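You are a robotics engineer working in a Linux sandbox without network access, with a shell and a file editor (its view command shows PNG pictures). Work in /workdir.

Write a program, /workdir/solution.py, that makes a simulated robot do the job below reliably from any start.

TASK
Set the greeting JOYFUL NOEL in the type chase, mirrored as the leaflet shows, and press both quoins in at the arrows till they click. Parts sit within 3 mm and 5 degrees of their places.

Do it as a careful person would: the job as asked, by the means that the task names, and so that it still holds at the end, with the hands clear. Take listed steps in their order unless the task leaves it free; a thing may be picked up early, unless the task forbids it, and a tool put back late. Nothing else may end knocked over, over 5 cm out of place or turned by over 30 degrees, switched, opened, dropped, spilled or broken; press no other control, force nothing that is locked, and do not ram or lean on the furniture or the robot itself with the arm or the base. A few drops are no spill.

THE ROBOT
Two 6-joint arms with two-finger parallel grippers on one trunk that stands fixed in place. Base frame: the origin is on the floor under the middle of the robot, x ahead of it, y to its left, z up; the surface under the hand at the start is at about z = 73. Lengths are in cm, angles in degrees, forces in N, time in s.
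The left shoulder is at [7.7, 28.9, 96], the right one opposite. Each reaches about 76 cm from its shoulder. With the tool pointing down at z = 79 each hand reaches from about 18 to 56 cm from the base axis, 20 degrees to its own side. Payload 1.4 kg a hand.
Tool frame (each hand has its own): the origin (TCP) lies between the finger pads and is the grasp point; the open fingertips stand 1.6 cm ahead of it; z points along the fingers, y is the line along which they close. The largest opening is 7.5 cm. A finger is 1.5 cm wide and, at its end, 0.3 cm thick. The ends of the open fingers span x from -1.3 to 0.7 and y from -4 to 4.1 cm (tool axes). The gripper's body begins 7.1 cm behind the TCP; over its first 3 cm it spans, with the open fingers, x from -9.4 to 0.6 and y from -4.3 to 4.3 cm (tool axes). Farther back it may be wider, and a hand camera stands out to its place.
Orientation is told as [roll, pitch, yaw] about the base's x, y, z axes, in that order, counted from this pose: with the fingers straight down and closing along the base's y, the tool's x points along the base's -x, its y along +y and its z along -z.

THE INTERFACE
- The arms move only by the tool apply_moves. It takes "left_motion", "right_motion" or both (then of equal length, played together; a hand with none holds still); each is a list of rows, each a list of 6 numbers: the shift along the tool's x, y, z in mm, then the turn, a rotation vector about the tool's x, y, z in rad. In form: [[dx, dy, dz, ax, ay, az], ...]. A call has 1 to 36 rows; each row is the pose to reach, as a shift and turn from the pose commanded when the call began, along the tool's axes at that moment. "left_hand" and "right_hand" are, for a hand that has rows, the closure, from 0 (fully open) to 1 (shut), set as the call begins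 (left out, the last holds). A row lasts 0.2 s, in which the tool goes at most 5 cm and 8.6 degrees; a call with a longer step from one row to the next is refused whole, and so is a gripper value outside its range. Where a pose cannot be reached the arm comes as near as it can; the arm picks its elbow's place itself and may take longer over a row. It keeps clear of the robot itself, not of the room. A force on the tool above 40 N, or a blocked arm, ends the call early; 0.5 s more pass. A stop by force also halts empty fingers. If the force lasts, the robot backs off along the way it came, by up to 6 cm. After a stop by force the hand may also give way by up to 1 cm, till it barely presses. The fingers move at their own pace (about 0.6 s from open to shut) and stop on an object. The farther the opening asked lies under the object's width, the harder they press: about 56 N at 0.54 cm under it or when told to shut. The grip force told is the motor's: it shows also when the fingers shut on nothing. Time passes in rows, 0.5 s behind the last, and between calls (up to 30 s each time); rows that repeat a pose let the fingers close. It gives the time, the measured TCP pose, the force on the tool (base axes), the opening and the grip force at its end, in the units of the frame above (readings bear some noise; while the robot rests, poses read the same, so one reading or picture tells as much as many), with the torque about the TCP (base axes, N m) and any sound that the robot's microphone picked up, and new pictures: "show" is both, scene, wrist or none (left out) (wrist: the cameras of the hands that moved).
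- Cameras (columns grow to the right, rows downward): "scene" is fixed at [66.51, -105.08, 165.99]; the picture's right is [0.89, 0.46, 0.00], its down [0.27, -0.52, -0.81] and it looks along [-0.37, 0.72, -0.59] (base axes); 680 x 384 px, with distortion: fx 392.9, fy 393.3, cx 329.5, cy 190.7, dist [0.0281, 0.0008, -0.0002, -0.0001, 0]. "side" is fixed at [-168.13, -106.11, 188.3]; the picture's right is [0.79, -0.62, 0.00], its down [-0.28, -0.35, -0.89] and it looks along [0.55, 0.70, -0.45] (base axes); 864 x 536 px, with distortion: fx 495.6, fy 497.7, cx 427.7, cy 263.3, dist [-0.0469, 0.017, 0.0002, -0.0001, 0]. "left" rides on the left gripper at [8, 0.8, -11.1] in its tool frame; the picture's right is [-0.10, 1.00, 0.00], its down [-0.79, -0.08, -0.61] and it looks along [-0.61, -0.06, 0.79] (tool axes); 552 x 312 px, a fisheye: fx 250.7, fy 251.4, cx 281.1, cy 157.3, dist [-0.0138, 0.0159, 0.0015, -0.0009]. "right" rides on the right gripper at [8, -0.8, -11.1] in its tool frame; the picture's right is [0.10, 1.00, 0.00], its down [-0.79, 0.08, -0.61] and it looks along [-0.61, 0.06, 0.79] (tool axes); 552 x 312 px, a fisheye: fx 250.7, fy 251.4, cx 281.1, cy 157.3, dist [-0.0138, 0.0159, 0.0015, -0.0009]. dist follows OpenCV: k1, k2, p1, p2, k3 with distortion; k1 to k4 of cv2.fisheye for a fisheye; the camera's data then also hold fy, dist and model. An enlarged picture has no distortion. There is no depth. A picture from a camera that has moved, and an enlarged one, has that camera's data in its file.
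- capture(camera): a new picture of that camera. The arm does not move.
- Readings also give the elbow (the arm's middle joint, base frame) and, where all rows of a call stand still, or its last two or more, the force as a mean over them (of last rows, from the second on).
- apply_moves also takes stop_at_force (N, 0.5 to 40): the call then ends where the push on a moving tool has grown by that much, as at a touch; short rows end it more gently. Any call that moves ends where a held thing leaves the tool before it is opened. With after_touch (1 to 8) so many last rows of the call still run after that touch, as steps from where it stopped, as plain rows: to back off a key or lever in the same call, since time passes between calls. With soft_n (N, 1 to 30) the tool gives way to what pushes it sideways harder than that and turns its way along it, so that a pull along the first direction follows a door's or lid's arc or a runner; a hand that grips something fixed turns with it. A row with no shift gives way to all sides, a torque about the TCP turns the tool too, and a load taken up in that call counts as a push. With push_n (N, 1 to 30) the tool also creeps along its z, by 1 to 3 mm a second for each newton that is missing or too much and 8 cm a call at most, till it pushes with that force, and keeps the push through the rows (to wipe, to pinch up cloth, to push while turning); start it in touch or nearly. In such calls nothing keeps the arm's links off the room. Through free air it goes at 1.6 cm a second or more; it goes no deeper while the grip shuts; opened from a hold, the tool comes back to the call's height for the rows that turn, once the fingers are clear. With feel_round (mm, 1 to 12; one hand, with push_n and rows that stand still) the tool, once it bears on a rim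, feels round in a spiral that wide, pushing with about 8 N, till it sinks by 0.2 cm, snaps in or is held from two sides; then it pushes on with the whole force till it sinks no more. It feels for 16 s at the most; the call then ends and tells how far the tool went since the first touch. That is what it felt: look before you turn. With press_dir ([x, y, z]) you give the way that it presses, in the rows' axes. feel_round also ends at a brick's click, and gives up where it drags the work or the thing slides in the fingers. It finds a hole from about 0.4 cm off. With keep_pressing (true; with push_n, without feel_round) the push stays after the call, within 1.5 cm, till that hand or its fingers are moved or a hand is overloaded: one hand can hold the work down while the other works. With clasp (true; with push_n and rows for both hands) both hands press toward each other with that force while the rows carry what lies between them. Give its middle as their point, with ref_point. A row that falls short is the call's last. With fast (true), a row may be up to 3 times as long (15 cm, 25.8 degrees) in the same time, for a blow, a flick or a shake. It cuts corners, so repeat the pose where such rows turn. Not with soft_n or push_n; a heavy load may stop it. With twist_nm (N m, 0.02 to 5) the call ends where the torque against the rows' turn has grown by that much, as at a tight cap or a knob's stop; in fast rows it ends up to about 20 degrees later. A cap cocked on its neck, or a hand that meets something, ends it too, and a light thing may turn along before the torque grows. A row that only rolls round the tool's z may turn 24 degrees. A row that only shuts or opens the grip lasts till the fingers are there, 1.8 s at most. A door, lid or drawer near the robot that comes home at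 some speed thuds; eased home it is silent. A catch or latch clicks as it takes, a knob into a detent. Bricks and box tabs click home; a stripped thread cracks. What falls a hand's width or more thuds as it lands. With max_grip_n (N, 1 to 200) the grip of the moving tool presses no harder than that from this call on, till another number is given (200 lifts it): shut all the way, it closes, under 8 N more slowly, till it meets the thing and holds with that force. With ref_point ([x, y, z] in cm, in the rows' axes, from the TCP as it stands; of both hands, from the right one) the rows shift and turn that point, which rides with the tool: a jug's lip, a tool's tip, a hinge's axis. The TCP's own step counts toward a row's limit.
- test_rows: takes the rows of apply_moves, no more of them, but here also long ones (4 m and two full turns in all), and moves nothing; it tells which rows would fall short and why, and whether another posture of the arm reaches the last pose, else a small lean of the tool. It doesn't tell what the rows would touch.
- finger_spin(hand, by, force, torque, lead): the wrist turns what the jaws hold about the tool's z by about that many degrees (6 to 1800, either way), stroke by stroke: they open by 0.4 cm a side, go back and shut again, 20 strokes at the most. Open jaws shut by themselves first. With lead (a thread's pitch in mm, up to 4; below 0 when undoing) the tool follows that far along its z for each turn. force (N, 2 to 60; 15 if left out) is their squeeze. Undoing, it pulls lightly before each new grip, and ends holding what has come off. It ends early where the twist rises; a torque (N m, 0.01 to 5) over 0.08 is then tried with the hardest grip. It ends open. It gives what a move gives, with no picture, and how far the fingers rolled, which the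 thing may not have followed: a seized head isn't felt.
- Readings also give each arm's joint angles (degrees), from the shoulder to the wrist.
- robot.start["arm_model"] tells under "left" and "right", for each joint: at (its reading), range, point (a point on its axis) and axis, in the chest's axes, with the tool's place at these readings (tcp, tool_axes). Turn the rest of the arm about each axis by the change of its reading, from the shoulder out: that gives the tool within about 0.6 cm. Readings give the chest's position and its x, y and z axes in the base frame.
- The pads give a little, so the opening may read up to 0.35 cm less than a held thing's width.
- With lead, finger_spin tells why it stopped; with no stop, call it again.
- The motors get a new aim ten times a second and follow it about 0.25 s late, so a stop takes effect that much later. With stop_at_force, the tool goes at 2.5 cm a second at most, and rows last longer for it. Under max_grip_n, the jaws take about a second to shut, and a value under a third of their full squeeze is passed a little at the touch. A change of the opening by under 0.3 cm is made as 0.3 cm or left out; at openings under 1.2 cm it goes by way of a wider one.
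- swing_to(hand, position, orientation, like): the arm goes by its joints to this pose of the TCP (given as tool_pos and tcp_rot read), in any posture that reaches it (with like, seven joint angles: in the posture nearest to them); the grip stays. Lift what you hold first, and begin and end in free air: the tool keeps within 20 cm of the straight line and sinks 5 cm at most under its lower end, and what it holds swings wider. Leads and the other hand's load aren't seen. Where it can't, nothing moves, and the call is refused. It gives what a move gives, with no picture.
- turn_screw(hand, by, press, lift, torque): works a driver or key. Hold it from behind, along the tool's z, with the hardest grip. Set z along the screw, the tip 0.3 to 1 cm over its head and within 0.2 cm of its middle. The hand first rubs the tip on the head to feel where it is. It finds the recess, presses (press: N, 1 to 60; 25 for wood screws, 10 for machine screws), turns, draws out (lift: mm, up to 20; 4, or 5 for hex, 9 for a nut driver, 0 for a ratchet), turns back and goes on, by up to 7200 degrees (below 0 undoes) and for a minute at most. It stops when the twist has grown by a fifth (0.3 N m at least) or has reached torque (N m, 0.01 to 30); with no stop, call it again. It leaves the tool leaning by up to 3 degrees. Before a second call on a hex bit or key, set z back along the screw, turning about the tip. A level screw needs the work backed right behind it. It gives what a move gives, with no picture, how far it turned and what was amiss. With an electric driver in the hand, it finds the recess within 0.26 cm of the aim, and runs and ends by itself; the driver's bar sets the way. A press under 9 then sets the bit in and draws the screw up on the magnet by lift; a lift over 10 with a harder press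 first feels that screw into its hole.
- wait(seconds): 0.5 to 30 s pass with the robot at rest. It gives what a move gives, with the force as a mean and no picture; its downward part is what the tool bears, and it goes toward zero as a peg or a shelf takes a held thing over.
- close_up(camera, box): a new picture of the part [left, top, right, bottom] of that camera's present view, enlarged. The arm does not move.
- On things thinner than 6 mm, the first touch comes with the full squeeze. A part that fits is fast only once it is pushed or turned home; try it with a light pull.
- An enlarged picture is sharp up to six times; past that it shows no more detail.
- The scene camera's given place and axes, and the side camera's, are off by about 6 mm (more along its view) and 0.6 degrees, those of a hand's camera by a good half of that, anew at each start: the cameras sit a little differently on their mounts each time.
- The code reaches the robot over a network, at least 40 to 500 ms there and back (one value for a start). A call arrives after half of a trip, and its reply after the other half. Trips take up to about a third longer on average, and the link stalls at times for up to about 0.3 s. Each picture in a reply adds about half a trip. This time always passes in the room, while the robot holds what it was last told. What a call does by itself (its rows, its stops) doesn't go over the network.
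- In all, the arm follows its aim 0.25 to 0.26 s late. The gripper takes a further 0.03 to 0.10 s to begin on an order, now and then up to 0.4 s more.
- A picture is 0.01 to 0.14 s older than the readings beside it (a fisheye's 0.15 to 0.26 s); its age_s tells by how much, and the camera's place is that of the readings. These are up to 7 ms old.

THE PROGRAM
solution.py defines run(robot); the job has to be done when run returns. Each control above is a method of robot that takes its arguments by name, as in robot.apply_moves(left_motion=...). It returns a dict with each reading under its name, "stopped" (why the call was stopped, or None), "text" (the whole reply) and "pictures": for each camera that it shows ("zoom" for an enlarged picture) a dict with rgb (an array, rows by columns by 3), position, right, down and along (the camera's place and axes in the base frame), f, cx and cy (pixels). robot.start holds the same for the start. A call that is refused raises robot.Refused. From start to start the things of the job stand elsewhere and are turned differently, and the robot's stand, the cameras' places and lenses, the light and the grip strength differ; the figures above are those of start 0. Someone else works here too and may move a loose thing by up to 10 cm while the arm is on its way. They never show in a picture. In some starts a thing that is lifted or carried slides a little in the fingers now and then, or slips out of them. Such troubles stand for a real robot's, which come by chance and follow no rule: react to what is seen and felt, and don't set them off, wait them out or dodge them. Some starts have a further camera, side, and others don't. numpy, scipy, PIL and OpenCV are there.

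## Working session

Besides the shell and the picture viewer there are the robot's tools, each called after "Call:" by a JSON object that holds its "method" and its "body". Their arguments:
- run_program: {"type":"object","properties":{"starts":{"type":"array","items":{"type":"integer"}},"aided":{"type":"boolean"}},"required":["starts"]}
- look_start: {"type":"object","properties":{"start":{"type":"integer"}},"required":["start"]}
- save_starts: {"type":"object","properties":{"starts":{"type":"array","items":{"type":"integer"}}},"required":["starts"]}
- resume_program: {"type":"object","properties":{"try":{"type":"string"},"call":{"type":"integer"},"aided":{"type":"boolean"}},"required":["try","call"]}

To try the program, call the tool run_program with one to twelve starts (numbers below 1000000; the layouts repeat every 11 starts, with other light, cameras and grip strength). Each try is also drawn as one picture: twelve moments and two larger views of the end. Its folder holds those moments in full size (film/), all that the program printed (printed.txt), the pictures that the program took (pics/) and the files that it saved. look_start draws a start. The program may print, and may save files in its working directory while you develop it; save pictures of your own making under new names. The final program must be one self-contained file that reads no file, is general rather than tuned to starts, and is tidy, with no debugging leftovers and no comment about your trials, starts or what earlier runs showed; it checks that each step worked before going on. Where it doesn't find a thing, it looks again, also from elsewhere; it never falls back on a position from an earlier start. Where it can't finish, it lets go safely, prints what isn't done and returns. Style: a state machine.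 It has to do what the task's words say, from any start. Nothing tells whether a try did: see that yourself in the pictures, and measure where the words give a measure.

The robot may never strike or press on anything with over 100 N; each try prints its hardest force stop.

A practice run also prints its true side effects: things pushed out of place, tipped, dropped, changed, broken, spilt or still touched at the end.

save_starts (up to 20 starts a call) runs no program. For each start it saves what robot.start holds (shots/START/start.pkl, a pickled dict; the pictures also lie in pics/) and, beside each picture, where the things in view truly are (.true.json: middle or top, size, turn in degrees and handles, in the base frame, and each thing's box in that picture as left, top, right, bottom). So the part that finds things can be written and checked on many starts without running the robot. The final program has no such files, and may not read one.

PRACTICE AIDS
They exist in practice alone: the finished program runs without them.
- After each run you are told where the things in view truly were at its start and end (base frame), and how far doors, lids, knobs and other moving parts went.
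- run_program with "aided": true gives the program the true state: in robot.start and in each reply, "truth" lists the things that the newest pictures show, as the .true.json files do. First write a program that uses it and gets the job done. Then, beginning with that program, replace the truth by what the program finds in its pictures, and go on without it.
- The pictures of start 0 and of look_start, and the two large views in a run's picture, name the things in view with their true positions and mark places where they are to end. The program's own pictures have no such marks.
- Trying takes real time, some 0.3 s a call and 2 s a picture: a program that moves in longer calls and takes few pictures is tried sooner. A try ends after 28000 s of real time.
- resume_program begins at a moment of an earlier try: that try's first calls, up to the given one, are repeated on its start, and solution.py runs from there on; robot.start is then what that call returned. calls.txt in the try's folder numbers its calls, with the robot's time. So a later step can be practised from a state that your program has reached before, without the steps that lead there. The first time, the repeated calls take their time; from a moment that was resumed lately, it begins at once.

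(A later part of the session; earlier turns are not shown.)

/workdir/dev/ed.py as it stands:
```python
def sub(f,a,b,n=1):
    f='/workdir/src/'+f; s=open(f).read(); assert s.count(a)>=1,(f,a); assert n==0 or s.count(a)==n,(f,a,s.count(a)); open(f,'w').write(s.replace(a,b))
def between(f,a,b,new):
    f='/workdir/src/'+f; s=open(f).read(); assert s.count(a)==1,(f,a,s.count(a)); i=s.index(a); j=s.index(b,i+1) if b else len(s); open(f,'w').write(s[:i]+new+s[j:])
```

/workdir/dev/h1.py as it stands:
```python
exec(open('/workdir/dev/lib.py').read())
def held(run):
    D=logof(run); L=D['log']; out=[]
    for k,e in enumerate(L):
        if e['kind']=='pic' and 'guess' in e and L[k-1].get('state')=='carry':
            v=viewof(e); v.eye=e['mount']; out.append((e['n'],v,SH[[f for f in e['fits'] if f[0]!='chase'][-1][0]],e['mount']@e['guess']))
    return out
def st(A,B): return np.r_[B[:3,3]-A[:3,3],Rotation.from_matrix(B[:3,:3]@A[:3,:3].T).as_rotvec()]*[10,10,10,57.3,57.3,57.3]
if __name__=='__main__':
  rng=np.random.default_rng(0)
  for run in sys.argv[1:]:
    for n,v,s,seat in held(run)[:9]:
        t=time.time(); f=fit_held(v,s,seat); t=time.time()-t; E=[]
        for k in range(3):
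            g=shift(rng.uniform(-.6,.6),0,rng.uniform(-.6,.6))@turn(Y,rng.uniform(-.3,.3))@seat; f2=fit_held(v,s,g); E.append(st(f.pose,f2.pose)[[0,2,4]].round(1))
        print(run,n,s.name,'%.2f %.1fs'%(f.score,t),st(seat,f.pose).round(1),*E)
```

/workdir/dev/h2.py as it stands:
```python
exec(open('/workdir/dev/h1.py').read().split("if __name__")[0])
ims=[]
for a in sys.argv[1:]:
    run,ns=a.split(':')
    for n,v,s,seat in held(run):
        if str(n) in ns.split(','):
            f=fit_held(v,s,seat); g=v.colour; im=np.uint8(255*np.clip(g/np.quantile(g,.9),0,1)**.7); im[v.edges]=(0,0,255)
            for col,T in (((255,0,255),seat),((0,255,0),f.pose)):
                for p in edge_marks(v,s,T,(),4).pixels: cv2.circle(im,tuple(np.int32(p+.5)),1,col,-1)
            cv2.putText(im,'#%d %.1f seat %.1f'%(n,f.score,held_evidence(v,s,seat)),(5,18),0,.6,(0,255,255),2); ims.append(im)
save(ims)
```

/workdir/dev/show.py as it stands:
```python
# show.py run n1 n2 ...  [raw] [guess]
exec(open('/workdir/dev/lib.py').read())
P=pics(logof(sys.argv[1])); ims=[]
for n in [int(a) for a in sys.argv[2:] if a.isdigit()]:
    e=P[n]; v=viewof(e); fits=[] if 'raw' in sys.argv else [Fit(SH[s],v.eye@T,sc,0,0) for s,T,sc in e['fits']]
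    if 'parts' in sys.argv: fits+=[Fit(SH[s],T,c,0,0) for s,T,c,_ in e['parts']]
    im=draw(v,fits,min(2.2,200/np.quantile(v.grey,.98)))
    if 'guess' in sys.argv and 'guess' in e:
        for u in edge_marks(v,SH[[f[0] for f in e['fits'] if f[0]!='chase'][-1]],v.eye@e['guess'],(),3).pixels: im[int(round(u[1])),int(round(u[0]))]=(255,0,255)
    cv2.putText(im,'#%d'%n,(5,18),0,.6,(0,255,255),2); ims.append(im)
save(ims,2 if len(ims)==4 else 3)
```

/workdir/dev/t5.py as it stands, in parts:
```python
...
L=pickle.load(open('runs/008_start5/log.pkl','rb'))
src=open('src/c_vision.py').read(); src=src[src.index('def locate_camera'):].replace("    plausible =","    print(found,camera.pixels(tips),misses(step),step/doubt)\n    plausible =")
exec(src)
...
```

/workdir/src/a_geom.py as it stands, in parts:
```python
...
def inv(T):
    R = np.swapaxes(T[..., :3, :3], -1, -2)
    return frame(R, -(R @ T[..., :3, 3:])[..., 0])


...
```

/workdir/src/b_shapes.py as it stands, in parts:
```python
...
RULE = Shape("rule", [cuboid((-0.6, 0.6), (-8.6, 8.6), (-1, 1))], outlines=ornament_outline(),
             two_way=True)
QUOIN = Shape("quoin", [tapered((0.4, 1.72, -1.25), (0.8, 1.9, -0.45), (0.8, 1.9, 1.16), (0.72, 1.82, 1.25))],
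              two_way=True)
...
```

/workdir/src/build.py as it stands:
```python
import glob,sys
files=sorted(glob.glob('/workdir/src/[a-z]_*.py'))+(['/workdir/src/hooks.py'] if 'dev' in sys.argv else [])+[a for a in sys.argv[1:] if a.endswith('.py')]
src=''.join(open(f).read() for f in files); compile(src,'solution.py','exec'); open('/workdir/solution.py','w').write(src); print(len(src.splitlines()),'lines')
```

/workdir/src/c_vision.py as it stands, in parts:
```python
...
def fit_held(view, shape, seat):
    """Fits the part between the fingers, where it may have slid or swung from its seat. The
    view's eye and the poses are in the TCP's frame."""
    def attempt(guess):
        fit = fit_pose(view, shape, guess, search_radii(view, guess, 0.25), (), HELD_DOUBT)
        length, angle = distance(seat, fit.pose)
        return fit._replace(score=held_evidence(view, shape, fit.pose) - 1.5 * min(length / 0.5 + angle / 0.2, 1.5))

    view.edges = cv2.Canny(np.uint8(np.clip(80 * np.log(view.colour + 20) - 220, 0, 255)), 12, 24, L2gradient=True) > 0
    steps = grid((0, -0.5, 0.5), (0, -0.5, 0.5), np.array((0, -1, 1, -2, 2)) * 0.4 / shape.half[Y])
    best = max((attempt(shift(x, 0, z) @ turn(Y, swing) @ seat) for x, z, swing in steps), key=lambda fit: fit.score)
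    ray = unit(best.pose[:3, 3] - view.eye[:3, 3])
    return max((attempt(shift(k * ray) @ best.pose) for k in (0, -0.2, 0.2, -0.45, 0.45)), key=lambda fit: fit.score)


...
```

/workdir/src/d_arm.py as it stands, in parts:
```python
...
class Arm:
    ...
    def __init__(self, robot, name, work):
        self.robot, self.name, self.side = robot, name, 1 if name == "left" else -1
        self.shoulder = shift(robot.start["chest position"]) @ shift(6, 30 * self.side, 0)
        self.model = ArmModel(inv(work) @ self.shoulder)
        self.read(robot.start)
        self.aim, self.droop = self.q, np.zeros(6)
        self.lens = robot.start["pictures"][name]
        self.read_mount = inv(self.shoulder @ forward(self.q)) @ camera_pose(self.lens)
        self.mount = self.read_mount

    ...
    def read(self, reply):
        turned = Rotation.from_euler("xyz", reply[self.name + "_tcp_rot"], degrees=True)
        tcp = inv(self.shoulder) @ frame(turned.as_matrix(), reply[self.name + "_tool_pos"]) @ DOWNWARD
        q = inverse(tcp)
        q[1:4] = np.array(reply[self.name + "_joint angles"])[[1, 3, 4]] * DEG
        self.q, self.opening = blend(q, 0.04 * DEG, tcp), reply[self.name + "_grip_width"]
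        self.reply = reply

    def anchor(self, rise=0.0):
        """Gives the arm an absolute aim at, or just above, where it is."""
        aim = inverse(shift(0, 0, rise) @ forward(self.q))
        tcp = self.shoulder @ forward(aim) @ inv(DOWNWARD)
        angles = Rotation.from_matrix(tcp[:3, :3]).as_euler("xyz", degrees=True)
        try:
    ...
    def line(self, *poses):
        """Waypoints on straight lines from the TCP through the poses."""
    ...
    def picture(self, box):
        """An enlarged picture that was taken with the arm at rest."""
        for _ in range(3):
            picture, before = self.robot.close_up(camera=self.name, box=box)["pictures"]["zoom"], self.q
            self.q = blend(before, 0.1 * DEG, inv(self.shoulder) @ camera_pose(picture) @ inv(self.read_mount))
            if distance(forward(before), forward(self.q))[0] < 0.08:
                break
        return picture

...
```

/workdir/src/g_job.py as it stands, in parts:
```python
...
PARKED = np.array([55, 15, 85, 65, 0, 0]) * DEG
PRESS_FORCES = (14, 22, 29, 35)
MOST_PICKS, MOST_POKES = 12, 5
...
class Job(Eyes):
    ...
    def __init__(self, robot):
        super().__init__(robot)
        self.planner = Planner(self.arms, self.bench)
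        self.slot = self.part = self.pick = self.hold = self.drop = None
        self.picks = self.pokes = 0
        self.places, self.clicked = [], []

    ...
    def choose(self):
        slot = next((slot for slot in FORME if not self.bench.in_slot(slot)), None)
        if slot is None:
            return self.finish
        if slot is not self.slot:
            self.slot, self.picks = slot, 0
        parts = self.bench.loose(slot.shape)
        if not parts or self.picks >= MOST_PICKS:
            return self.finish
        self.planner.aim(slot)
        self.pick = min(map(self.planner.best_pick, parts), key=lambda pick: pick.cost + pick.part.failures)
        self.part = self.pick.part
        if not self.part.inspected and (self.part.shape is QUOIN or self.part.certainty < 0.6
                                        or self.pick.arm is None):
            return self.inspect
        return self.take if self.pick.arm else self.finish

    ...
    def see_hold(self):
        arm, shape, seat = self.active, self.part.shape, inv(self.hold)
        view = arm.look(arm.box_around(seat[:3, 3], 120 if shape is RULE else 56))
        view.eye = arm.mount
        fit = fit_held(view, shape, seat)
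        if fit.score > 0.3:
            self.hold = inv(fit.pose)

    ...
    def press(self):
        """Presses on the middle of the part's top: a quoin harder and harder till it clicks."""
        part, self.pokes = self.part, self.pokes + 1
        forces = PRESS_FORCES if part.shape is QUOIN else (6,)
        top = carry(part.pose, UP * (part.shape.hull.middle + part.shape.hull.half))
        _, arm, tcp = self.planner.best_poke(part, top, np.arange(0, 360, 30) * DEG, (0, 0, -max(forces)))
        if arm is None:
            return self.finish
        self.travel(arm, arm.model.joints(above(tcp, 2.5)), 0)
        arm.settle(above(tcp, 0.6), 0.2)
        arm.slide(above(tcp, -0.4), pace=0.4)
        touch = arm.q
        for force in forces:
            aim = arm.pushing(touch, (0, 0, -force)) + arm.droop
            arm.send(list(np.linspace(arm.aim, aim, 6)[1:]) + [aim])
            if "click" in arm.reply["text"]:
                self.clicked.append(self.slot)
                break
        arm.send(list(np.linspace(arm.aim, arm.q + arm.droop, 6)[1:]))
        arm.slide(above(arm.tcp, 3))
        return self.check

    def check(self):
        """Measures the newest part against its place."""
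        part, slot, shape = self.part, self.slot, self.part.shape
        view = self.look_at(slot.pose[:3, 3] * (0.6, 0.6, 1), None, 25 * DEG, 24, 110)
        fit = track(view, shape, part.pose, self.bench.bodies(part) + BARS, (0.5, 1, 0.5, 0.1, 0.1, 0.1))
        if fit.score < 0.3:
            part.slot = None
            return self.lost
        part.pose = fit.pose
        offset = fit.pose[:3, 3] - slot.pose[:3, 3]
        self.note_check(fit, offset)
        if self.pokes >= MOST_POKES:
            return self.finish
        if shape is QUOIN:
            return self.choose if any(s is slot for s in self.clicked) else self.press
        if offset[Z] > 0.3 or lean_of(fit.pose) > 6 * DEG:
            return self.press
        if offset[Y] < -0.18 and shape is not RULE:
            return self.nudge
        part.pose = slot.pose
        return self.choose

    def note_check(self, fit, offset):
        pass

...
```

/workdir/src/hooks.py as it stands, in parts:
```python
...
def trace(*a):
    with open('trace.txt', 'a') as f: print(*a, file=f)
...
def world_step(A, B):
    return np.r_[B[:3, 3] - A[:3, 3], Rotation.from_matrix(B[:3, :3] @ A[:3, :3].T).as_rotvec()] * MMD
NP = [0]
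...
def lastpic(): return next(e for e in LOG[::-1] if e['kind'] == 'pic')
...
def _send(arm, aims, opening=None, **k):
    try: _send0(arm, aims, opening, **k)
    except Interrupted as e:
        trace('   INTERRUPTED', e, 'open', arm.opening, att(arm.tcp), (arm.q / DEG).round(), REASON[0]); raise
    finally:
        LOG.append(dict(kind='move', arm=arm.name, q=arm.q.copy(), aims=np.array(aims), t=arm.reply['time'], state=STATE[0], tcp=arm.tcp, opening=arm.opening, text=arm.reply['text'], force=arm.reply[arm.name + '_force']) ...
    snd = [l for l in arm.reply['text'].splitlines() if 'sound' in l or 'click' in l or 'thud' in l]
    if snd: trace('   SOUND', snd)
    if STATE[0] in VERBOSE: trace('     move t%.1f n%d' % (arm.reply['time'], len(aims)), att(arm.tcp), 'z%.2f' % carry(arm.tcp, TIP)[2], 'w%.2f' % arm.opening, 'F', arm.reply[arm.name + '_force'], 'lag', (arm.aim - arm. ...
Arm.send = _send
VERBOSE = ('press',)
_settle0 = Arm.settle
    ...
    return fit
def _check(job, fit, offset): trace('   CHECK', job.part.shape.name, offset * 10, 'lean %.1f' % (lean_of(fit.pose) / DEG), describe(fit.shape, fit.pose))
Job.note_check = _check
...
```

View /workdir/dev/m.png

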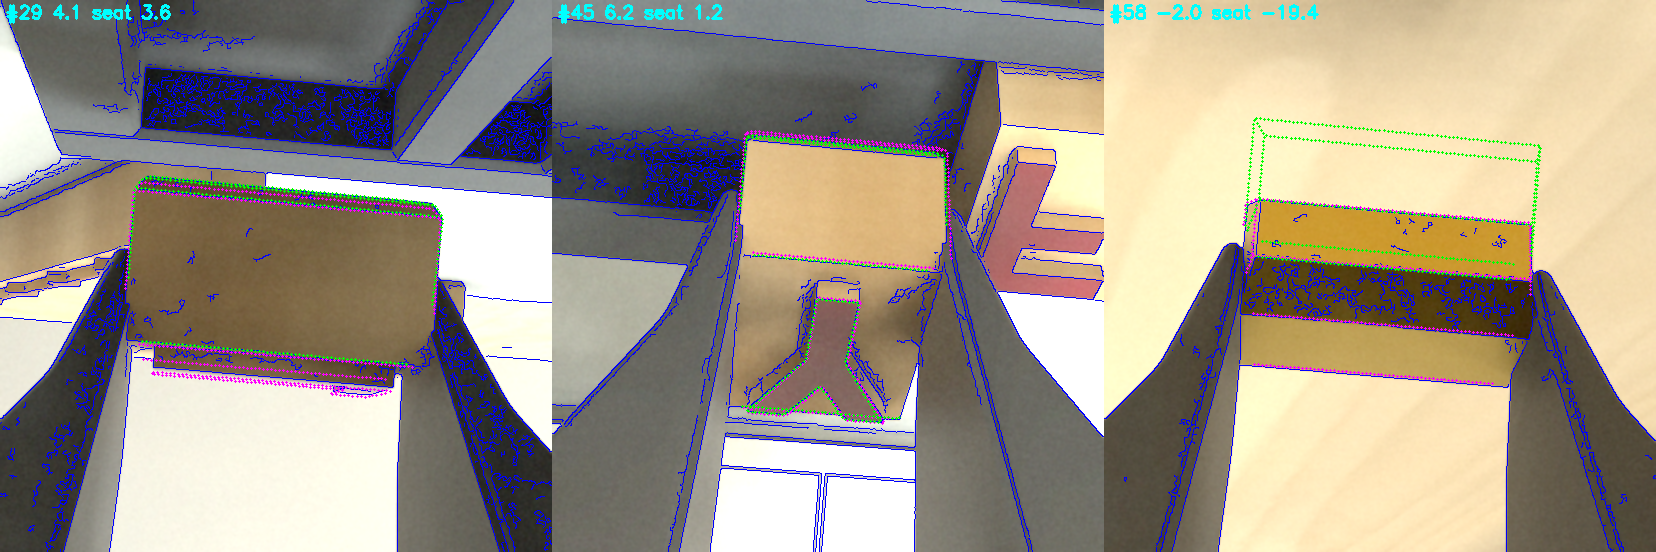

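```bash
cd /workdir && python - <<'EOF'
exec(open('dev/ed.py').read())
sub('c_vision.py','''    view.edges = cv2.Canny(np.uint8(np.clip(80 * np.log(view.colour + 20) - 220, 0, 255)), 12, 24, L2gradient=True) > 0
''','''    smooth = cv2.GaussianBlur(15 * np.sqrt(view.colour + 20), (0, 0), 1.5)
    view.edges = cv2.Canny(np.uint8(smooth), 10, 18, L2gradient=True) > 0
''')
sub('c_vision.py','- 1.5 * min(length / 0.5 + angle / 0.2, 1.5))','- 2 * min(length / 0.5 + angle / 0.2, 1.5))')
sub('d_arm.py','''        self.reply = reply
''','''        self.reply = reply
        self.listen(reply)

    def listen(self, reply):
        heard = [line for line in reply.get("text", "").splitlines() if line.startswith("heard")]
        self.clicks += any(sound in line for line in heard for sound in ("snap", "click"))
''')
sub('d_arm.py','''        self.read(robot.start)
''','''        self.clicks = 0
        self.read(robot.start)
''')
sub('d_arm.py','''            picture, before = self.robot.close_up(camera=self.name, box=box)["pictures"]["zoom"], self.q
''','''            reply, before = self.robot.close_up(camera=self.name, box=box), self.q
            picture = reply["pictures"]["zoom"]
            self.listen(reply)
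''')
sub('g_job.py','''            if "click" in arm.reply["text"]:
                self.clicked.append(self.slot)
                break''','''            if self.locked():
                break''')
sub('g_job.py','''return self.choose if any(s is slot for s in self.clicked) else self.press''','return self.choose if self.locked() else self.press')
sub('g_job.py','''    def note_check(''','''    def locked(self):
        """Whether the newest part is a quoin that has clicked."""
        return self.slot.shape is QUOIN and sum(arm.clicks for arm in self.arms) > self.clicks

    def note_check(''')
sub('g_job.py','self.places, self.clicked = [], []','self.places, self.clicks = [], 0')
sub('g_job.py','''            self.slot, self.picks = slot, 0
''','''            self.slot, self.picks, self.clicks = slot, 0, sum(arm.clicks for arm in self.arms)
''')
sub('g_job.py','120 if shape is RULE else 56','120 if shape is RULE else 64')
sub('g_job.py','if fit.score > 0.3:\n            self.hold','if fit.score > 1:\n            self.hold')
sub('g_job.py','PRESS_FORCES = (14, 22, 29, 35)','PRESS_FORCES = (12, 19, 26, 33, 38)')
sub('hooks.py',"if 'sound' in l or 'click' in l or 'thud' in l]","if 'heard' in l]")
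sub('hooks.py',"VERBOSE = ('press',)","VERBOSE = ()")
sub('hooks.py','def _check(job','''_fit_held = fit_held
def fit_held(view, shape, seat):
    fit = _fit_held(view, shape, seat)
    lastpic()['fits'].append((shape.name, inv(view.eye) @ fit.pose, fit.score)); lastpic()['guess'] = inv(view.eye) @ seat
    trace('   held #%d' % NP[0], shape.name, 's%.1f' % fit.score, world_step(seat, fit.pose))
    return fit
def _check(job''')
EOF
python dev/h1.py 023_start5 023_start0 | cut -c1-140; python src/build.py dev
```

```text
023_start5 29 L 5.66 0.9s [ 0.1  0.1 -0.2 -0.2 -5.   0.1] [-0.3 -0.2  1.9] [ 3.1  3.  23. ] [1.1 0.8 8.6]
023_start5 33 U 8.56 1.0s [-0.4  0.1  1.2  0.4 -0.9  0.2] [-1.6 -0.2 -3.7] [-0.  0. -0.] [-0.  0. -0.]
023_start5 35 U 4.81 0.7s [-0.2  0.1 -1.3  0.3 -1.   0.3] [ -3.4  -0.6 -17. ] [-0.   0.1 -0. ] [-0.4  1.5  2.5]
023_start5 39 F 11.00 0.8s [-2.1  0.2  0.6  0.1 -0.   0.2] [-0.   0.1  0. ] [-0.   0.1  0. ] [-0.  0.  0.]
023_start5 41 F 9.15 0.8s [-1.3  0.2  0.6 -0.4 -0.2  0.3] [-0.1  0.2 -0. ] [-0.1  0.2 -0. ] [ 0. -0.  0.]
023_start5 45 Y 5.84 0.7s [-1.9  0.   2.4 -0.   0.   0.4] [ 2.8 -7.7 -5. ] [ 2.8 -7.7 -4.9] [ 2.8 -7.7 -4.9]
023_start5 49 O 5.37 0.8s [ 0.   0.   0.2  0.2 -0.6  0.5] [-0.  0. -0.] [  0.2  -6.9 -15.8] [-0.  0. -0.]
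023_start5 53 J 9.06 0.8s [ 0.8  0.2 -0.4 -0.5  0.5  0.4] [ 1.3 -1.7  0.4] [-0.8 11.4 23.5] [-0.  0.  0.]
023_start5 58 quoin 9.68 0.7s [-0.2  0.3 -0.2  0.1 -0.5  0.3] [-0.1  0.1 -0.1] [ 0.3 -0.5  0.2] [ 0.  -0.1  0. ]
023_start0 28 L 7.97 0.8s [ 1.1 -0.  -1.1 -0.2  0.1 -0.5] [-0.1  0.1 -0. ] [-0.1  0.1 -0. ] [ 0.1 -0.1 -0. ]
023_start0 32 U 5.30 0.8s [ 0.   0.1  0.4  0.1 -0.3 -0.4] [ -2.9   2.2 -11.1] [-0.8  0.4 -0.1] [-0.  0. -0.]
023_start0 36 F 6.98 0.8s [ 3.2  0.2 -1.8 -0.6  5.3  1.1] [ 0.1 -0.1 -0. ] [ 0. -0. -0.] [ 0.1 -0.1  0. ]
023_start0 40 Y 5.31 0.7s [ 1.1  0.1 -0.4  0.1  0.3  0.2] [-1.1  1.  -0.2] [-1.1  1.  -0.2] [-0.8  0.9  0.1]
023_start0 44 O 8.48 0.8s [ 1.2 -0.   0.7  0.2 -0.3  0.5] [-1.6  2.1 -0. ] [-1.6  2.1 -0. ] [ -1.8  -3.  -11.5]
023_start0 49 J 7.59 0.7s [ 0.3 -0.1 -1.1 -0.1 -0.1  0.5] [ 0.2 -0.2  0.2] [ 0.1 -0.2  0.2] [ 0.2 -0.3  0.3]
023_start0 51 J 9.83 0.8s [-0.1 -0.  -0.4 -0.   0.   0.1] [-0.  0.  0.] [ 0. -0. -0.] [-0.  0.  0.]
023_start0 56 quoin 12.98 0.9s [ 0.3  0.1  0.2  0.2  0.2 -0.5] [-0.  0. -0.] [ 0. -0. -0.] [-0.  0. -0.]
1932 lines
```

Call:
{"method": "run_program", "body": {"starts": [0,5]}}

```text
start 0: the program ran to its end; ended at 545 s after 301 calls; force stops 0; side effects: none; picture: runs/024_start0/film.png
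truly, at the start (base frame, cm): letter j type block middle [55.9, 11.5, 75.1], turned 15.0 degrees; letter o type block middle [66.3, -7.5, 75.1], turned -19.0 degrees; letter y type block middle [44.9, 13.9, 75.1], turned -12.0 degrees; letter f type block middle [39.0, -23.2, 74.9], turned -116.0 degrees; letter u type block middle [52.2, -22.5, 75.1], turned -54.0 degrees; letter l type block middle [65.5, 16.6, 75.1], turned 4.0 degrees; star type block middle [64.1, -22.3, 75.1], turned -122.0 degrees; letter n type block middle [38.8, 8.2, 74.8], turned 98.0 degrees; letter o type block middle [65.5, 1.5, 75.1], turned 7.0 degrees; letter e type block middle [43.9, 0.2, 75.1], turned 120.0 degrees; letter l type block middle [44.6, -30.1, 75.1], turned 0.0 degrees; star type block middle [42.3, -5.4, 75.1], turned -138.0 degrees; ornament rule middle [56.7, 24.5, 75.1], turned -22.0 degrees; brass quoin middle [58.1, -27.9, 74.7], turned 53.0 degrees; brass quoin middle [65.3, -34.1, 74.7], turned -22.0 degrees; type chase middle [54.7, -7.0, 74.7], turned -90.0 degrees
truly, at the end (base frame, cm): letter j type block middle [58.4, -12.6, 75.6], turned -90.0 degrees; letter o type block middle [58.4, -10.0, 75.6], turned -90.0 degrees; letter y type block middle [58.4, -7.4, 75.6], turned -90.0 degrees; letter f type block middle [58.4, -4.8, 75.6], turned -90.0 degrees; letter u type block middle [58.4, -2.2, 75.6], turned -90.0 degrees; letter l type block middle [65.5, 16.6, 75.1], turned 4.0 degrees; star type block middle [64.1, -22.3, 75.1], turned -122.0 degrees; letter n type block middle [38.8, 8.2, 74.8], turned 97.0 degrees; letter o type block middle [65.5, 1.5, 75.1], turned 7.0 degrees; letter e type block middle [43.9, 0.2, 75.1], turned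 120.0 degrees; letter l type block middle [58.4, 0.4, 75.6], turned -90.0 degrees; star type block middle [42.3, -5.4, 75.1], turned -138.0 degrees; ornament rule middle [56.7, 24.5, 75.1], turned -22.0 degrees; brass quoin middle [58.1, -27.9, 74.7], turned 53.0 degrees; brass quoin middle [65.3, -34.1, 74.7], turned -22.0 degrees
Not set: quoin, rule, star, L, E, O, N, star, quoin

start 5: the program ran to its end; ended at 959 s after 538 calls; force stops 0; side effects: none; picture: runs/024_start5/film.png
truly, at the start (base frame, cm): letter j type block middle [40.6, 14.1, 75.1], turned -154.0 degrees; letter o type block middle [40.8, -29.2, 75.1], turned -5.0 degrees; letter y type block middle [41.9, -1.0, 75.1], turned -34.0 degrees; letter f type block middle [39.9, -13.0, 75.1], turned 58.0 degrees; letter u type block middle [67.2, -29.4, 75.1], turned -4.0 degrees; letter l type block middle [41.6, -21.5, 75.1], turned 82.0 degrees; star type block middle [55.6, -36.2, 75.1], turned -77.0 degrees; letter n type block middle [40.4, 22.1, 75.1], turned -177.0 degrees; letter o type block middle [40.2, -36.7, 75.1], turned -96.0 degrees; letter e type block middle [42.8, 5.8, 75.1], turned 13.0 degrees; letter l type block middle [67.5, -36.5, 75.1], turned 148.0 degrees; star type block middle [52.2, 23.1, 75.1], turned -86.0 degrees; ornament rule middle [62.6, 13.5, 75.1], turned 62.0 degrees; brass quoin middle [65.0, -21.7, 74.7], turned 165.0 degrees; brass quoin middle [60.6, -39.8, 74.4], turned -90.0 degrees; type chase middle [54.7, -7.0, 74.7], turned -90.0 degrees
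truly, at the end (base frame, cm): letter j type block middle [58.4, -12.5, 75.6], turned -90.0 degrees; letter o type block middle [51.1, -7.4, 75.6], turned -90.0 degrees; letter y type block middle [58.4, -7.4, 75.6], turned -90.0 degrees; letter f type block middle [58.4, -4.8, 75.6], turned -90.0 degrees; letter u type block middle [58.4, -2.2, 75.6], turned -90.0 degrees; letter l type block middle [58.4, 0.4, 75.6], turned -90.0 degrees; star type block middle [51.1, 0.4, 75.6], turned -90.0 degrees; letter n type block middle [51.1, -9.9, 75.6], turned -90.0 degrees; letter o type block middle [58.4, -10.0, 75.6], turned -90.0 degrees; letter e type block middle [51.1, -4.8, 75.6], turned -90.0 degrees; letter l type block middle [51.1, -2.2, 75.6], turned -90.0 degrees; star type block middle [51.1, -12.5, 75.6], turned -90.0 degrees; ornament rule middle [54.7, -7.0, 75.6], turned 90.0 degrees; brass quoin middle [58.4, -14.8, 75.7], turned -90.0 degrees; brass quoin middle [51.1, -14.8, 75.7], turned -90.0 degrees
The forme is set and locked.
```

```bash
cd /workdir
awk '/^CHECK.*/{c++} c>=6' runs/024_start0/trace.txt | cut -c1-190 | head -70
```

```text
CHECK t473 #58 
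   learn #59 r s0.70 v0.64 [-0.26  0.68  0.69  0.21  0.03  0.  ] -> [-0.17  0.55  0.6   0.23  0.03  0.  ]
   track #59 J s0.76 v0.98 [ 0.19  3.51  0.39 12.32  0.88  0.03]
   CHECK J [0.19 3.51 0.39] lean 12.4 J(3.68,-5.26,1.59|-90 t12)
PRESS t477 #59 
CHECK t490 #59 
   learn #60 r s0.71 v0.64 [-0.15  0.25  0.56  0.23 -0.03 -0.02] -> [-0.1   0.21  0.49  0.23 -0.03 -0.02]
   track #60 J s0.92 v1.00 [-0.16 -0.78 -0.72 -0.33 -0.86 -0.07]
   CHECK J [ 0.03  2.73 -0.34] lean 12.0 J(3.66,-5.34,1.52|-90 t12)
PRESS t494 #60 
CHECK t506 #60 
   learn #61 r s0.72 v0.67 [ 0.14  0.16  0.68  0.33 -0.1  -0.05] -> [ 0.13  0.14  0.63  0.33 -0.1  -0.05]
   track #61 J s0.96 v1.00 [-0.02 -0.41  0.53  0.17  0.18 -0.06]
   CHECK J [0.01 2.32 0.2 ] lean 12.2 J(3.66,-5.38,1.57|-90 t12)
PRESS t510 #61 
CHECK t522 #61 
   learn #62 r s0.71 v0.64 [-0.1   0.74  0.73  0.25 -0.03  0.01] -> [-0.08  0.66  0.67  0.26 -0.03  0.01]
   track #62 J s0.96 v1.00 [-0.14  0.62 -0.02  0.17  0.11  0.08]
   CHECK J [-0.13  2.94  0.17] lean 12.3 J(3.65,-5.32,1.57|-90 t12)
PRESS t525 #62 
CHECK t537 #62 
   learn #63 r s0.71 v0.64 [-0.36  0.41  0.28  0.25 -0.01  0.02] -> [-0.31  0.37  0.25  0.25 -0.    0.01]
   track #63 J s0.94 v0.85 [-0.23 -0.33  0.1   0.24  0.02  0.  ]
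   CHECK J [-0.36  2.6   0.27] lean 12.6 J(3.62,-5.35,1.58|-90 t13)
FINISH t541 #63 
END real 466 s, 63 pictures, 212 moves
```

```bash
cd /workdir && awk '/^(TAKE|INSPECT).* quoin\(/{f=1} f' runs/024_start5/trace.txt | grep -v "learn\|grip\|^CHECK\|^CARRY" | cut -c1-150 | head -90
```

```text
INSPECT t488 #59 quoin(10.22,-14.74,0.90|-17 t91) 0.69
TAKE t503 #60 quoin(10.31,-14.43,0.78|-16 t90) right 3.8 (10.6,-14.5,0.9 y-16 p30 r0) open 6.0
   track #61 quoin s0.91 v1.00 [ 0.08 -0.04 -0.25  0.06 -0.23 -0.27]
   held #62 quoin s9.5 [-0.    0.29 -0.56  0.11 -0.46 -0.03]
PUT_DOWN t525 #62 quoin(-21.50,-4.00,-0.10|105 t90) (-21.5,-3.9,-0.4 y105 p30 r0) cost 2.3
   slide [-1.32 -1.03  5.02 -0.07  0.53 -0.13] part z 0.00
TAKE t534 #62 quoin(-21.64,-4.12,-0.10|105 t90) right 2.1 (-21.6,-4.3,0.0 y105 p-35 r0) open 6.0
   track #63 quoin s0.85 v1.00 [ 0.16 -2.82  3.54 -0.33  0.79  0.14]
   held #64 quoin s8.3 [-1.45  0.2  -0.16  0.06  0.   -0.1 ]
INSERT t555 #65 quoin(3.66,-7.81,2.55|90 t0) (3.7,-7.9,2.3 y90 p55 r0) cost 0.6
   settle 3 [-0.84 -0.01 -2.57 -0.19  0.19 -0.14] droop [-0.   -0.05 -0.41  0.16 -0.28  0.08]
   slide [ 1.22 -0.87  4.13 -0.08 -0.2  -0.29] part z 2.46
   slide [ 0.98  0.12  2.6  -0.06 -0.22  0.08] part z 2.46
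   track #66 quoin s0.59 v1.00 [ 0.28 -0.09  0.77 -3.36  1.21  0.66]
   CHECK quoin [ 0.28 -0.09  0.77] lean 3.6 quoin(3.69,-7.82,1.88|-89 t4)
PRESS t568 #66 
   SOUND ['heard: snap']
   track #67 quoin s0.50 v0.94 [ 1.89  4.5   2.73 16.27 -2.43 -0.74]
   CHECK quoin [2.17 4.41 3.5 ] lean 13.0 quoin(3.88,-7.37,2.15|-90 t13)
TAKE t583 #67 rule(8.12,20.30,0.96|-28 t0) right 2.9 (5.7,15.7,1.2 y62 p45 r-0) open 3.4
   track #68 rule s0.73 v1.00 [-2.1   7.1  -0.03  0.76  0.37  0.31]
   held #69 rule s6.0 [ 0.92  0.09 -1.39 -0.01  0.14  0.1 ]
INSERT t599 #70 rule(0.00,0.00,2.05|-0 t0) (0.0,-5.0,2.3 y90 p45 r-0) cost 0.5
   settle 1 [-0.15 -0.49 -0.11 -0.61 -0.13 -0.15] droop [ 0.05 -0.09 -0.05  0.04  0.01 -0.01]
   slide [-0.49 -1.75  7.84 -0.62  0.1  -0.23] part z 2.52
   settle 1 [ 0.22 -1.35  1.19 -0.5  -0.15 -0.26] droop [ 0.05 -0.09 -0.05  0.04  0.01 -0.01]
   slide [-2.82  0.13  0.97  0.09  0.65  0.02] part z 1.91
   slide [-1.66  0.03  2.2   0.08  0.53 -0.02] part z 1.93
   track #71 rule s1.00 v0.77 [ 0.14  0.1  -0.05  0.02 -1.42 -0.11]
   CHECK rule [ 0.14  0.1  -0.05] lean 1.4 rule(0.01,0.01,1.55|-0 t1)
TAKE t614 #71 star(1.08,-29.03,1.12|-77 t0) right 1.2 (1.0,-29.1,0.8 y13 p15 r0) open 6.0
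   track #72 star s0.94 v1.00 [-1.55 -1.33  2.08 -0.12 -0.35 -0.43]
   held #73 star s9.6 [-0.85  0.26  0.36  0.21 -0.42  0.02]
INSERT t629 #74 star(-3.66,6.52,1.55|-90 t0) (-4.1,6.5,0.9 y0 p15 r0) cost 0.1
   settle 1 [-1.11  1.28 -0.22 -0.13  0.09  0.02] droop [ 0.01 -0.01 -0.01  0.01  0.   -0.  ]
   slide [ 0.05  1.08  1.01  0.   -0.15 -0.04] part z 1.90
   slide [ 0.31  1.38  3.42  0.   -0.15 -0.04] part z 1.54
NUDGE t638 #74 
   track #75 star s0.94 v0.97 [ 1.28 -0.4  -0.26  0.98 -0.11  0.01]
   CHECK star [ 1.28 -0.4  -0.26] lean 1.0 star(-3.53,7.35,1.52|-90 t1)
TAKE t648 #75 L(12.87,-29.48,1.20|147 t1) right 1.9 (13.1,-29.6,1.4 y-33 p36 r-0) open 6.0
   track #76 L s0.74 v1.00 [ 0.25  0.43  1.02 -0.3  -0.84  0.25]
   held #77 L s10.2 [ 0.03  0.19 -1.34  0.11 -0.72 -0.18]
INSERT t665 #78 L(-3.66,3.92,2.05|-90 t0) (-3.6,4.3,1.8 y90 p34 r0) cost 0.5
   settle 1 [-0.63 -0.67 -0.41  0.17  0.23 -0.08] droop [ 0. -0. -0.  0.  0. -0.]
   slide [-0.05  0.17  4.2   0.38 -0.02 -0.06] part z 2.22
   slide [-0.32  0.42  5.26  0.29  0.03  0.  ] part z 2.23
NUDGE t674 #78 
   track #79 L s0.78 v0.89 [-1.73 -0.51  2.56 -3.04  0.58 -0.33]
   CHECK L [-1.73 -0.51  2.56] lean 3.1 L(-3.83,4.74,1.81|-90 t3)
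TAKE t685 #79 E(-11.99,12.95,1.12|13 t0) right 1.3 (-12.0,12.8,0.8 y103 p10 r0) open 4.8
   track #80 E s0.98 v1.00 [-0.81 -0.47  0.43  0.54  0.62 -0.07]
   held #81 E s9.4 [-0.54  0.16 -0.26 -0.09 -0.45  0.23]
INSERT t701 #82 E(-3.66,1.32,1.55|-90 t0) (-3.9,1.3,1.2 y0 p10 r-0) cost 0.1
   settle 1 [-1.39 -0.55 -1.7  -0.08  0.37  0.12] droop [ 0. -0. -0.  0.  0. -0.]
   slide [-0.15  0.02  0.67  0.22 -0.14  0.09] part z 1.87
   slide [-0.15  0.35  3.27  0.13 -0.05  0.07] part z 1.53
NUDGE t710 #82 
   track #83 E s0.93 v0.81 [-0.15  0.69  0.07  0.56 -0.52  0.2 ]
   CHECK E [-0.15  0.69  0.07] lean 0.8 E(-3.67,2.26,1.56|-90 t1)
TAKE t719 #83 O(-13.89,-22.21,1.10|-5 t1) right 1.2 (-14.0,-22.9,0.7 y85 p6 r-0) open 4.8
   track #84 O s0.96 v1.00 [-0.52 -0.27  1.6   0.7   0.62 -0.05]
   held #85 O s8.0 [-1.78  0.16  0.51 -0.2  -0.67  0.19]
INSERT t734 #86 O(-3.66,-1.28,1.55|-90 t0) (-4.5,-1.3,1.1 y0 p4 r-0) cost 0.1
   settle 1 [-0.37 -0.69 -0.36  0.05 -0.04  0.04] droop [ 0. -0. -0.  0.  0. -0.]
   slide [-0.67 -0.64  0.28 -0.02  0.14  0.04] part z 1.83
   slide [-0.7  -0.54  3.93 -0.05  0.2   0.04] part z 1.59
NUDGE t744 #86 
   track #87 O s0.98 v0.77 [-0.6   0.55  1.8   0.5  -0.48 -0.01]
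   CHECK O [-0.6   0.55  1.8 ] lean 0.7 O(-3.72,-0.36,1.73|-90 t1)
TAKE t752 #87 N(-14.07,29.01,1.10|-176 t1) left 1.8 (-14.1,29.8,1.0 y-86 p34 r1) open 6.0
   track #88 N s0.76 v1.00 [ 0.12  1.92  0.39 -0.07 -0.44 -0.63]
   held #89 N s6.7 [ 1.03 -0.24 -0.17 -0.34  0.04  0.39]
INSERT t776 #90 N(-3.66,-3.88,1.55|-90 t0) (-4.4,-3.9,1.3 y0 p35 r-1) cost 0.2
   settle 2 [-0.71 -0.08  1.51  0.25  0.09 -0.18] droop [ 0.01 -0.08 -0.16  0.04 -0.08  0.02]
   slide [ 0.32 -0.68  4.48 -0.16 -0.26 -0.19] part z 2.26
   settle 1 [-0.65  0.1  -0.22 -0.09  0.17  0.  ] droop [ 0.01 -0.08 -0.16  0.04 -0.08  0.02]
   slide [ 0.43 -0.38  5.29 -0.25 -0.15 -0.03] part z 2.33
   settle 1 [-0.17  0.85 -1.28  0.07  0.23  0.11] droop [ 0.01 -0.08 -0.16  0.04 -0.08  0.02]
   slide [0.05 0.32 3.63 0.07 0.11 0.1 ] part z 2.16
   slide [-0.59  0.25  7.77  0.2   0.15  0.06] part z 1.97
NUDGE t793 #90 
   track #91 N s0.98 v0.79 [-0.12  0.31  0.48 -0.32 -0.31 -0.11]
   CHECK N [-0.12  0.31  0.48] lean 0.4 N(-3.67,-2.98,1.60|-90 t0)
TAKE t811 #91 star(-2.18,29.87,1.02|-86 t1) left 1.9 (-2.5,29.8,1.1 y4 p46 r-0) open 4.8
   track #92 star s0.79 v1.00 [-5.83  3.36 -1.63  0.81  0.19 -0.27]
   held #93 star s5.4 [ 1.02 -0.29 -0.51 -0.42 -1.64  0.25]
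INSERT t833 #94 star(-3.66,-6.48,1.55|-90 t0) (-4.0,-6.5,1.5 y-0 p43 r-0) cost 0.3
   settle 1 [-1.66  0.35 -0.43  0.26 -0.14 -0.16] droop [ 0.   -0.01 -0.02  0.01 -0.01  0.  ]
   slide [-2.83 -1.36 -0.96  0.06  0.24 -0.36] part z 1.70
```

```bash
cd /workdir && awk '/^TAKE.* J\(/{f=1} f' runs/024_start0/trace.txt | cut -c1-170 | head -32; python dev/show.py 024_start0 59 63
```

```text
TAKE t391 #53 J(1.25,18.43,1.03|15 t1) left 2.6 (1.1,19.1,0.8 y-75 p20 r0) open 4.8
   track #54 J s0.82 v1.00 [-0.25  0.29 -0.7  -0.38 -0.15 -0.01]
   grip 0.00 -> 2.50 55.6
CARRY t409 #54 
   held #55 J s8.4 [ 0.56  0.   -1.32 -0.42  0.14  0.19]
PUT_DOWN t413 #55 J(-26.00,-4.00,0.10|-60 t0) (-25.6,-3.8,-0.3 y-150 p20 r-0) cost 1.4
   slide [-0.27  0.13  2.85  0.03  0.06  0.03] part z -0.01
   grip 4.10 -> 4.08 0.2
TAKE t422 #55 J(-26.03,-3.97,0.10|-60 t0) right 1.3 (-26.4,-3.3,0.2 y-60 p-30 r-0) open 6.0
   track #56 J s0.94 v1.00 [-1.67 -0.88  1.73  0.83  0.24  0.07]
   grip 0.00 -> 3.72 55.4
CARRY t440 #56 
   held #57 J s9.2 [-1.16  0.1  -0.37 -0.07  0.24  0.18]
   learn #58 r s0.82 v0.37 [-0.16  0.21 -0.33  0.23  0.13  0.03] -> [-0.09  0.11 -0.19  0.24  0.12  0.01]
INSERT t444 #58 J(3.66,-6.48,2.05|-90 t0) (3.6,-5.6,2.1 y-90 p-30 r0) cost 0.3
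   settle 2 [-0.24 -0.19 -0.95 -0.07  0.14 -0.23] droop [ 0.03 -0.05 -0.17  0.08 -0.02  0.03]
   slide [ 2.93  0.79  7.97  0.28 -0.74  0.07] part z 2.60
   settle 1 [-0.26 -0.73 -1.16 -0.07  0.18 -0.21] droop [ 0.03 -0.05 -0.17  0.08 -0.02  0.03]
   slide [ 1.47 -0.69  8.04  0.59 -0.55  0.16] part z 2.60
   settle 3 [-0.52  0.78 -1.72  0.02  0.13 -0.03] droop [ 0.07 -0.08 -0.   -0.05  0.05  0.12]
   slide [ 1.57 -0.7   3.49  0.05 -0.26 -0.16] part z 2.15
   slide [ 1.05  0.54  2.64  0.13 -0.19 -0.03] part z 1.96
   grip 4.30 -> 4.32 0.1
NUDGE t463 #58 
CHECK t473 #58 
   learn #59 r s0.70 v0.64 [-0.26  0.68  0.69  0.21  0.03  0.  ] -> [-0.17  0.55  0.6   0.23  0.03  0.  ]
   track #59 J s0.76 v0.98 [ 0.19  3.51  0.39 12.32  0.88  0.03]
   CHECK J [0.19 3.51 0.39] lean 12.4 J(3.68,-5.26,1.59|-90 t12)
PRESS t477 #59 
CHECK t490 #59 
   learn #60 r s0.71 v0.64 [-0.15  0.25  0.56  0.23 -0.03 -0.02] -> [-0.1   0.21  0.49  0.23 -0.03 -0.02]
   track #60 J s0.92 v1.00 [-0.16 -0.78 -0.72 -0.33 -0.86 -0.07]
```

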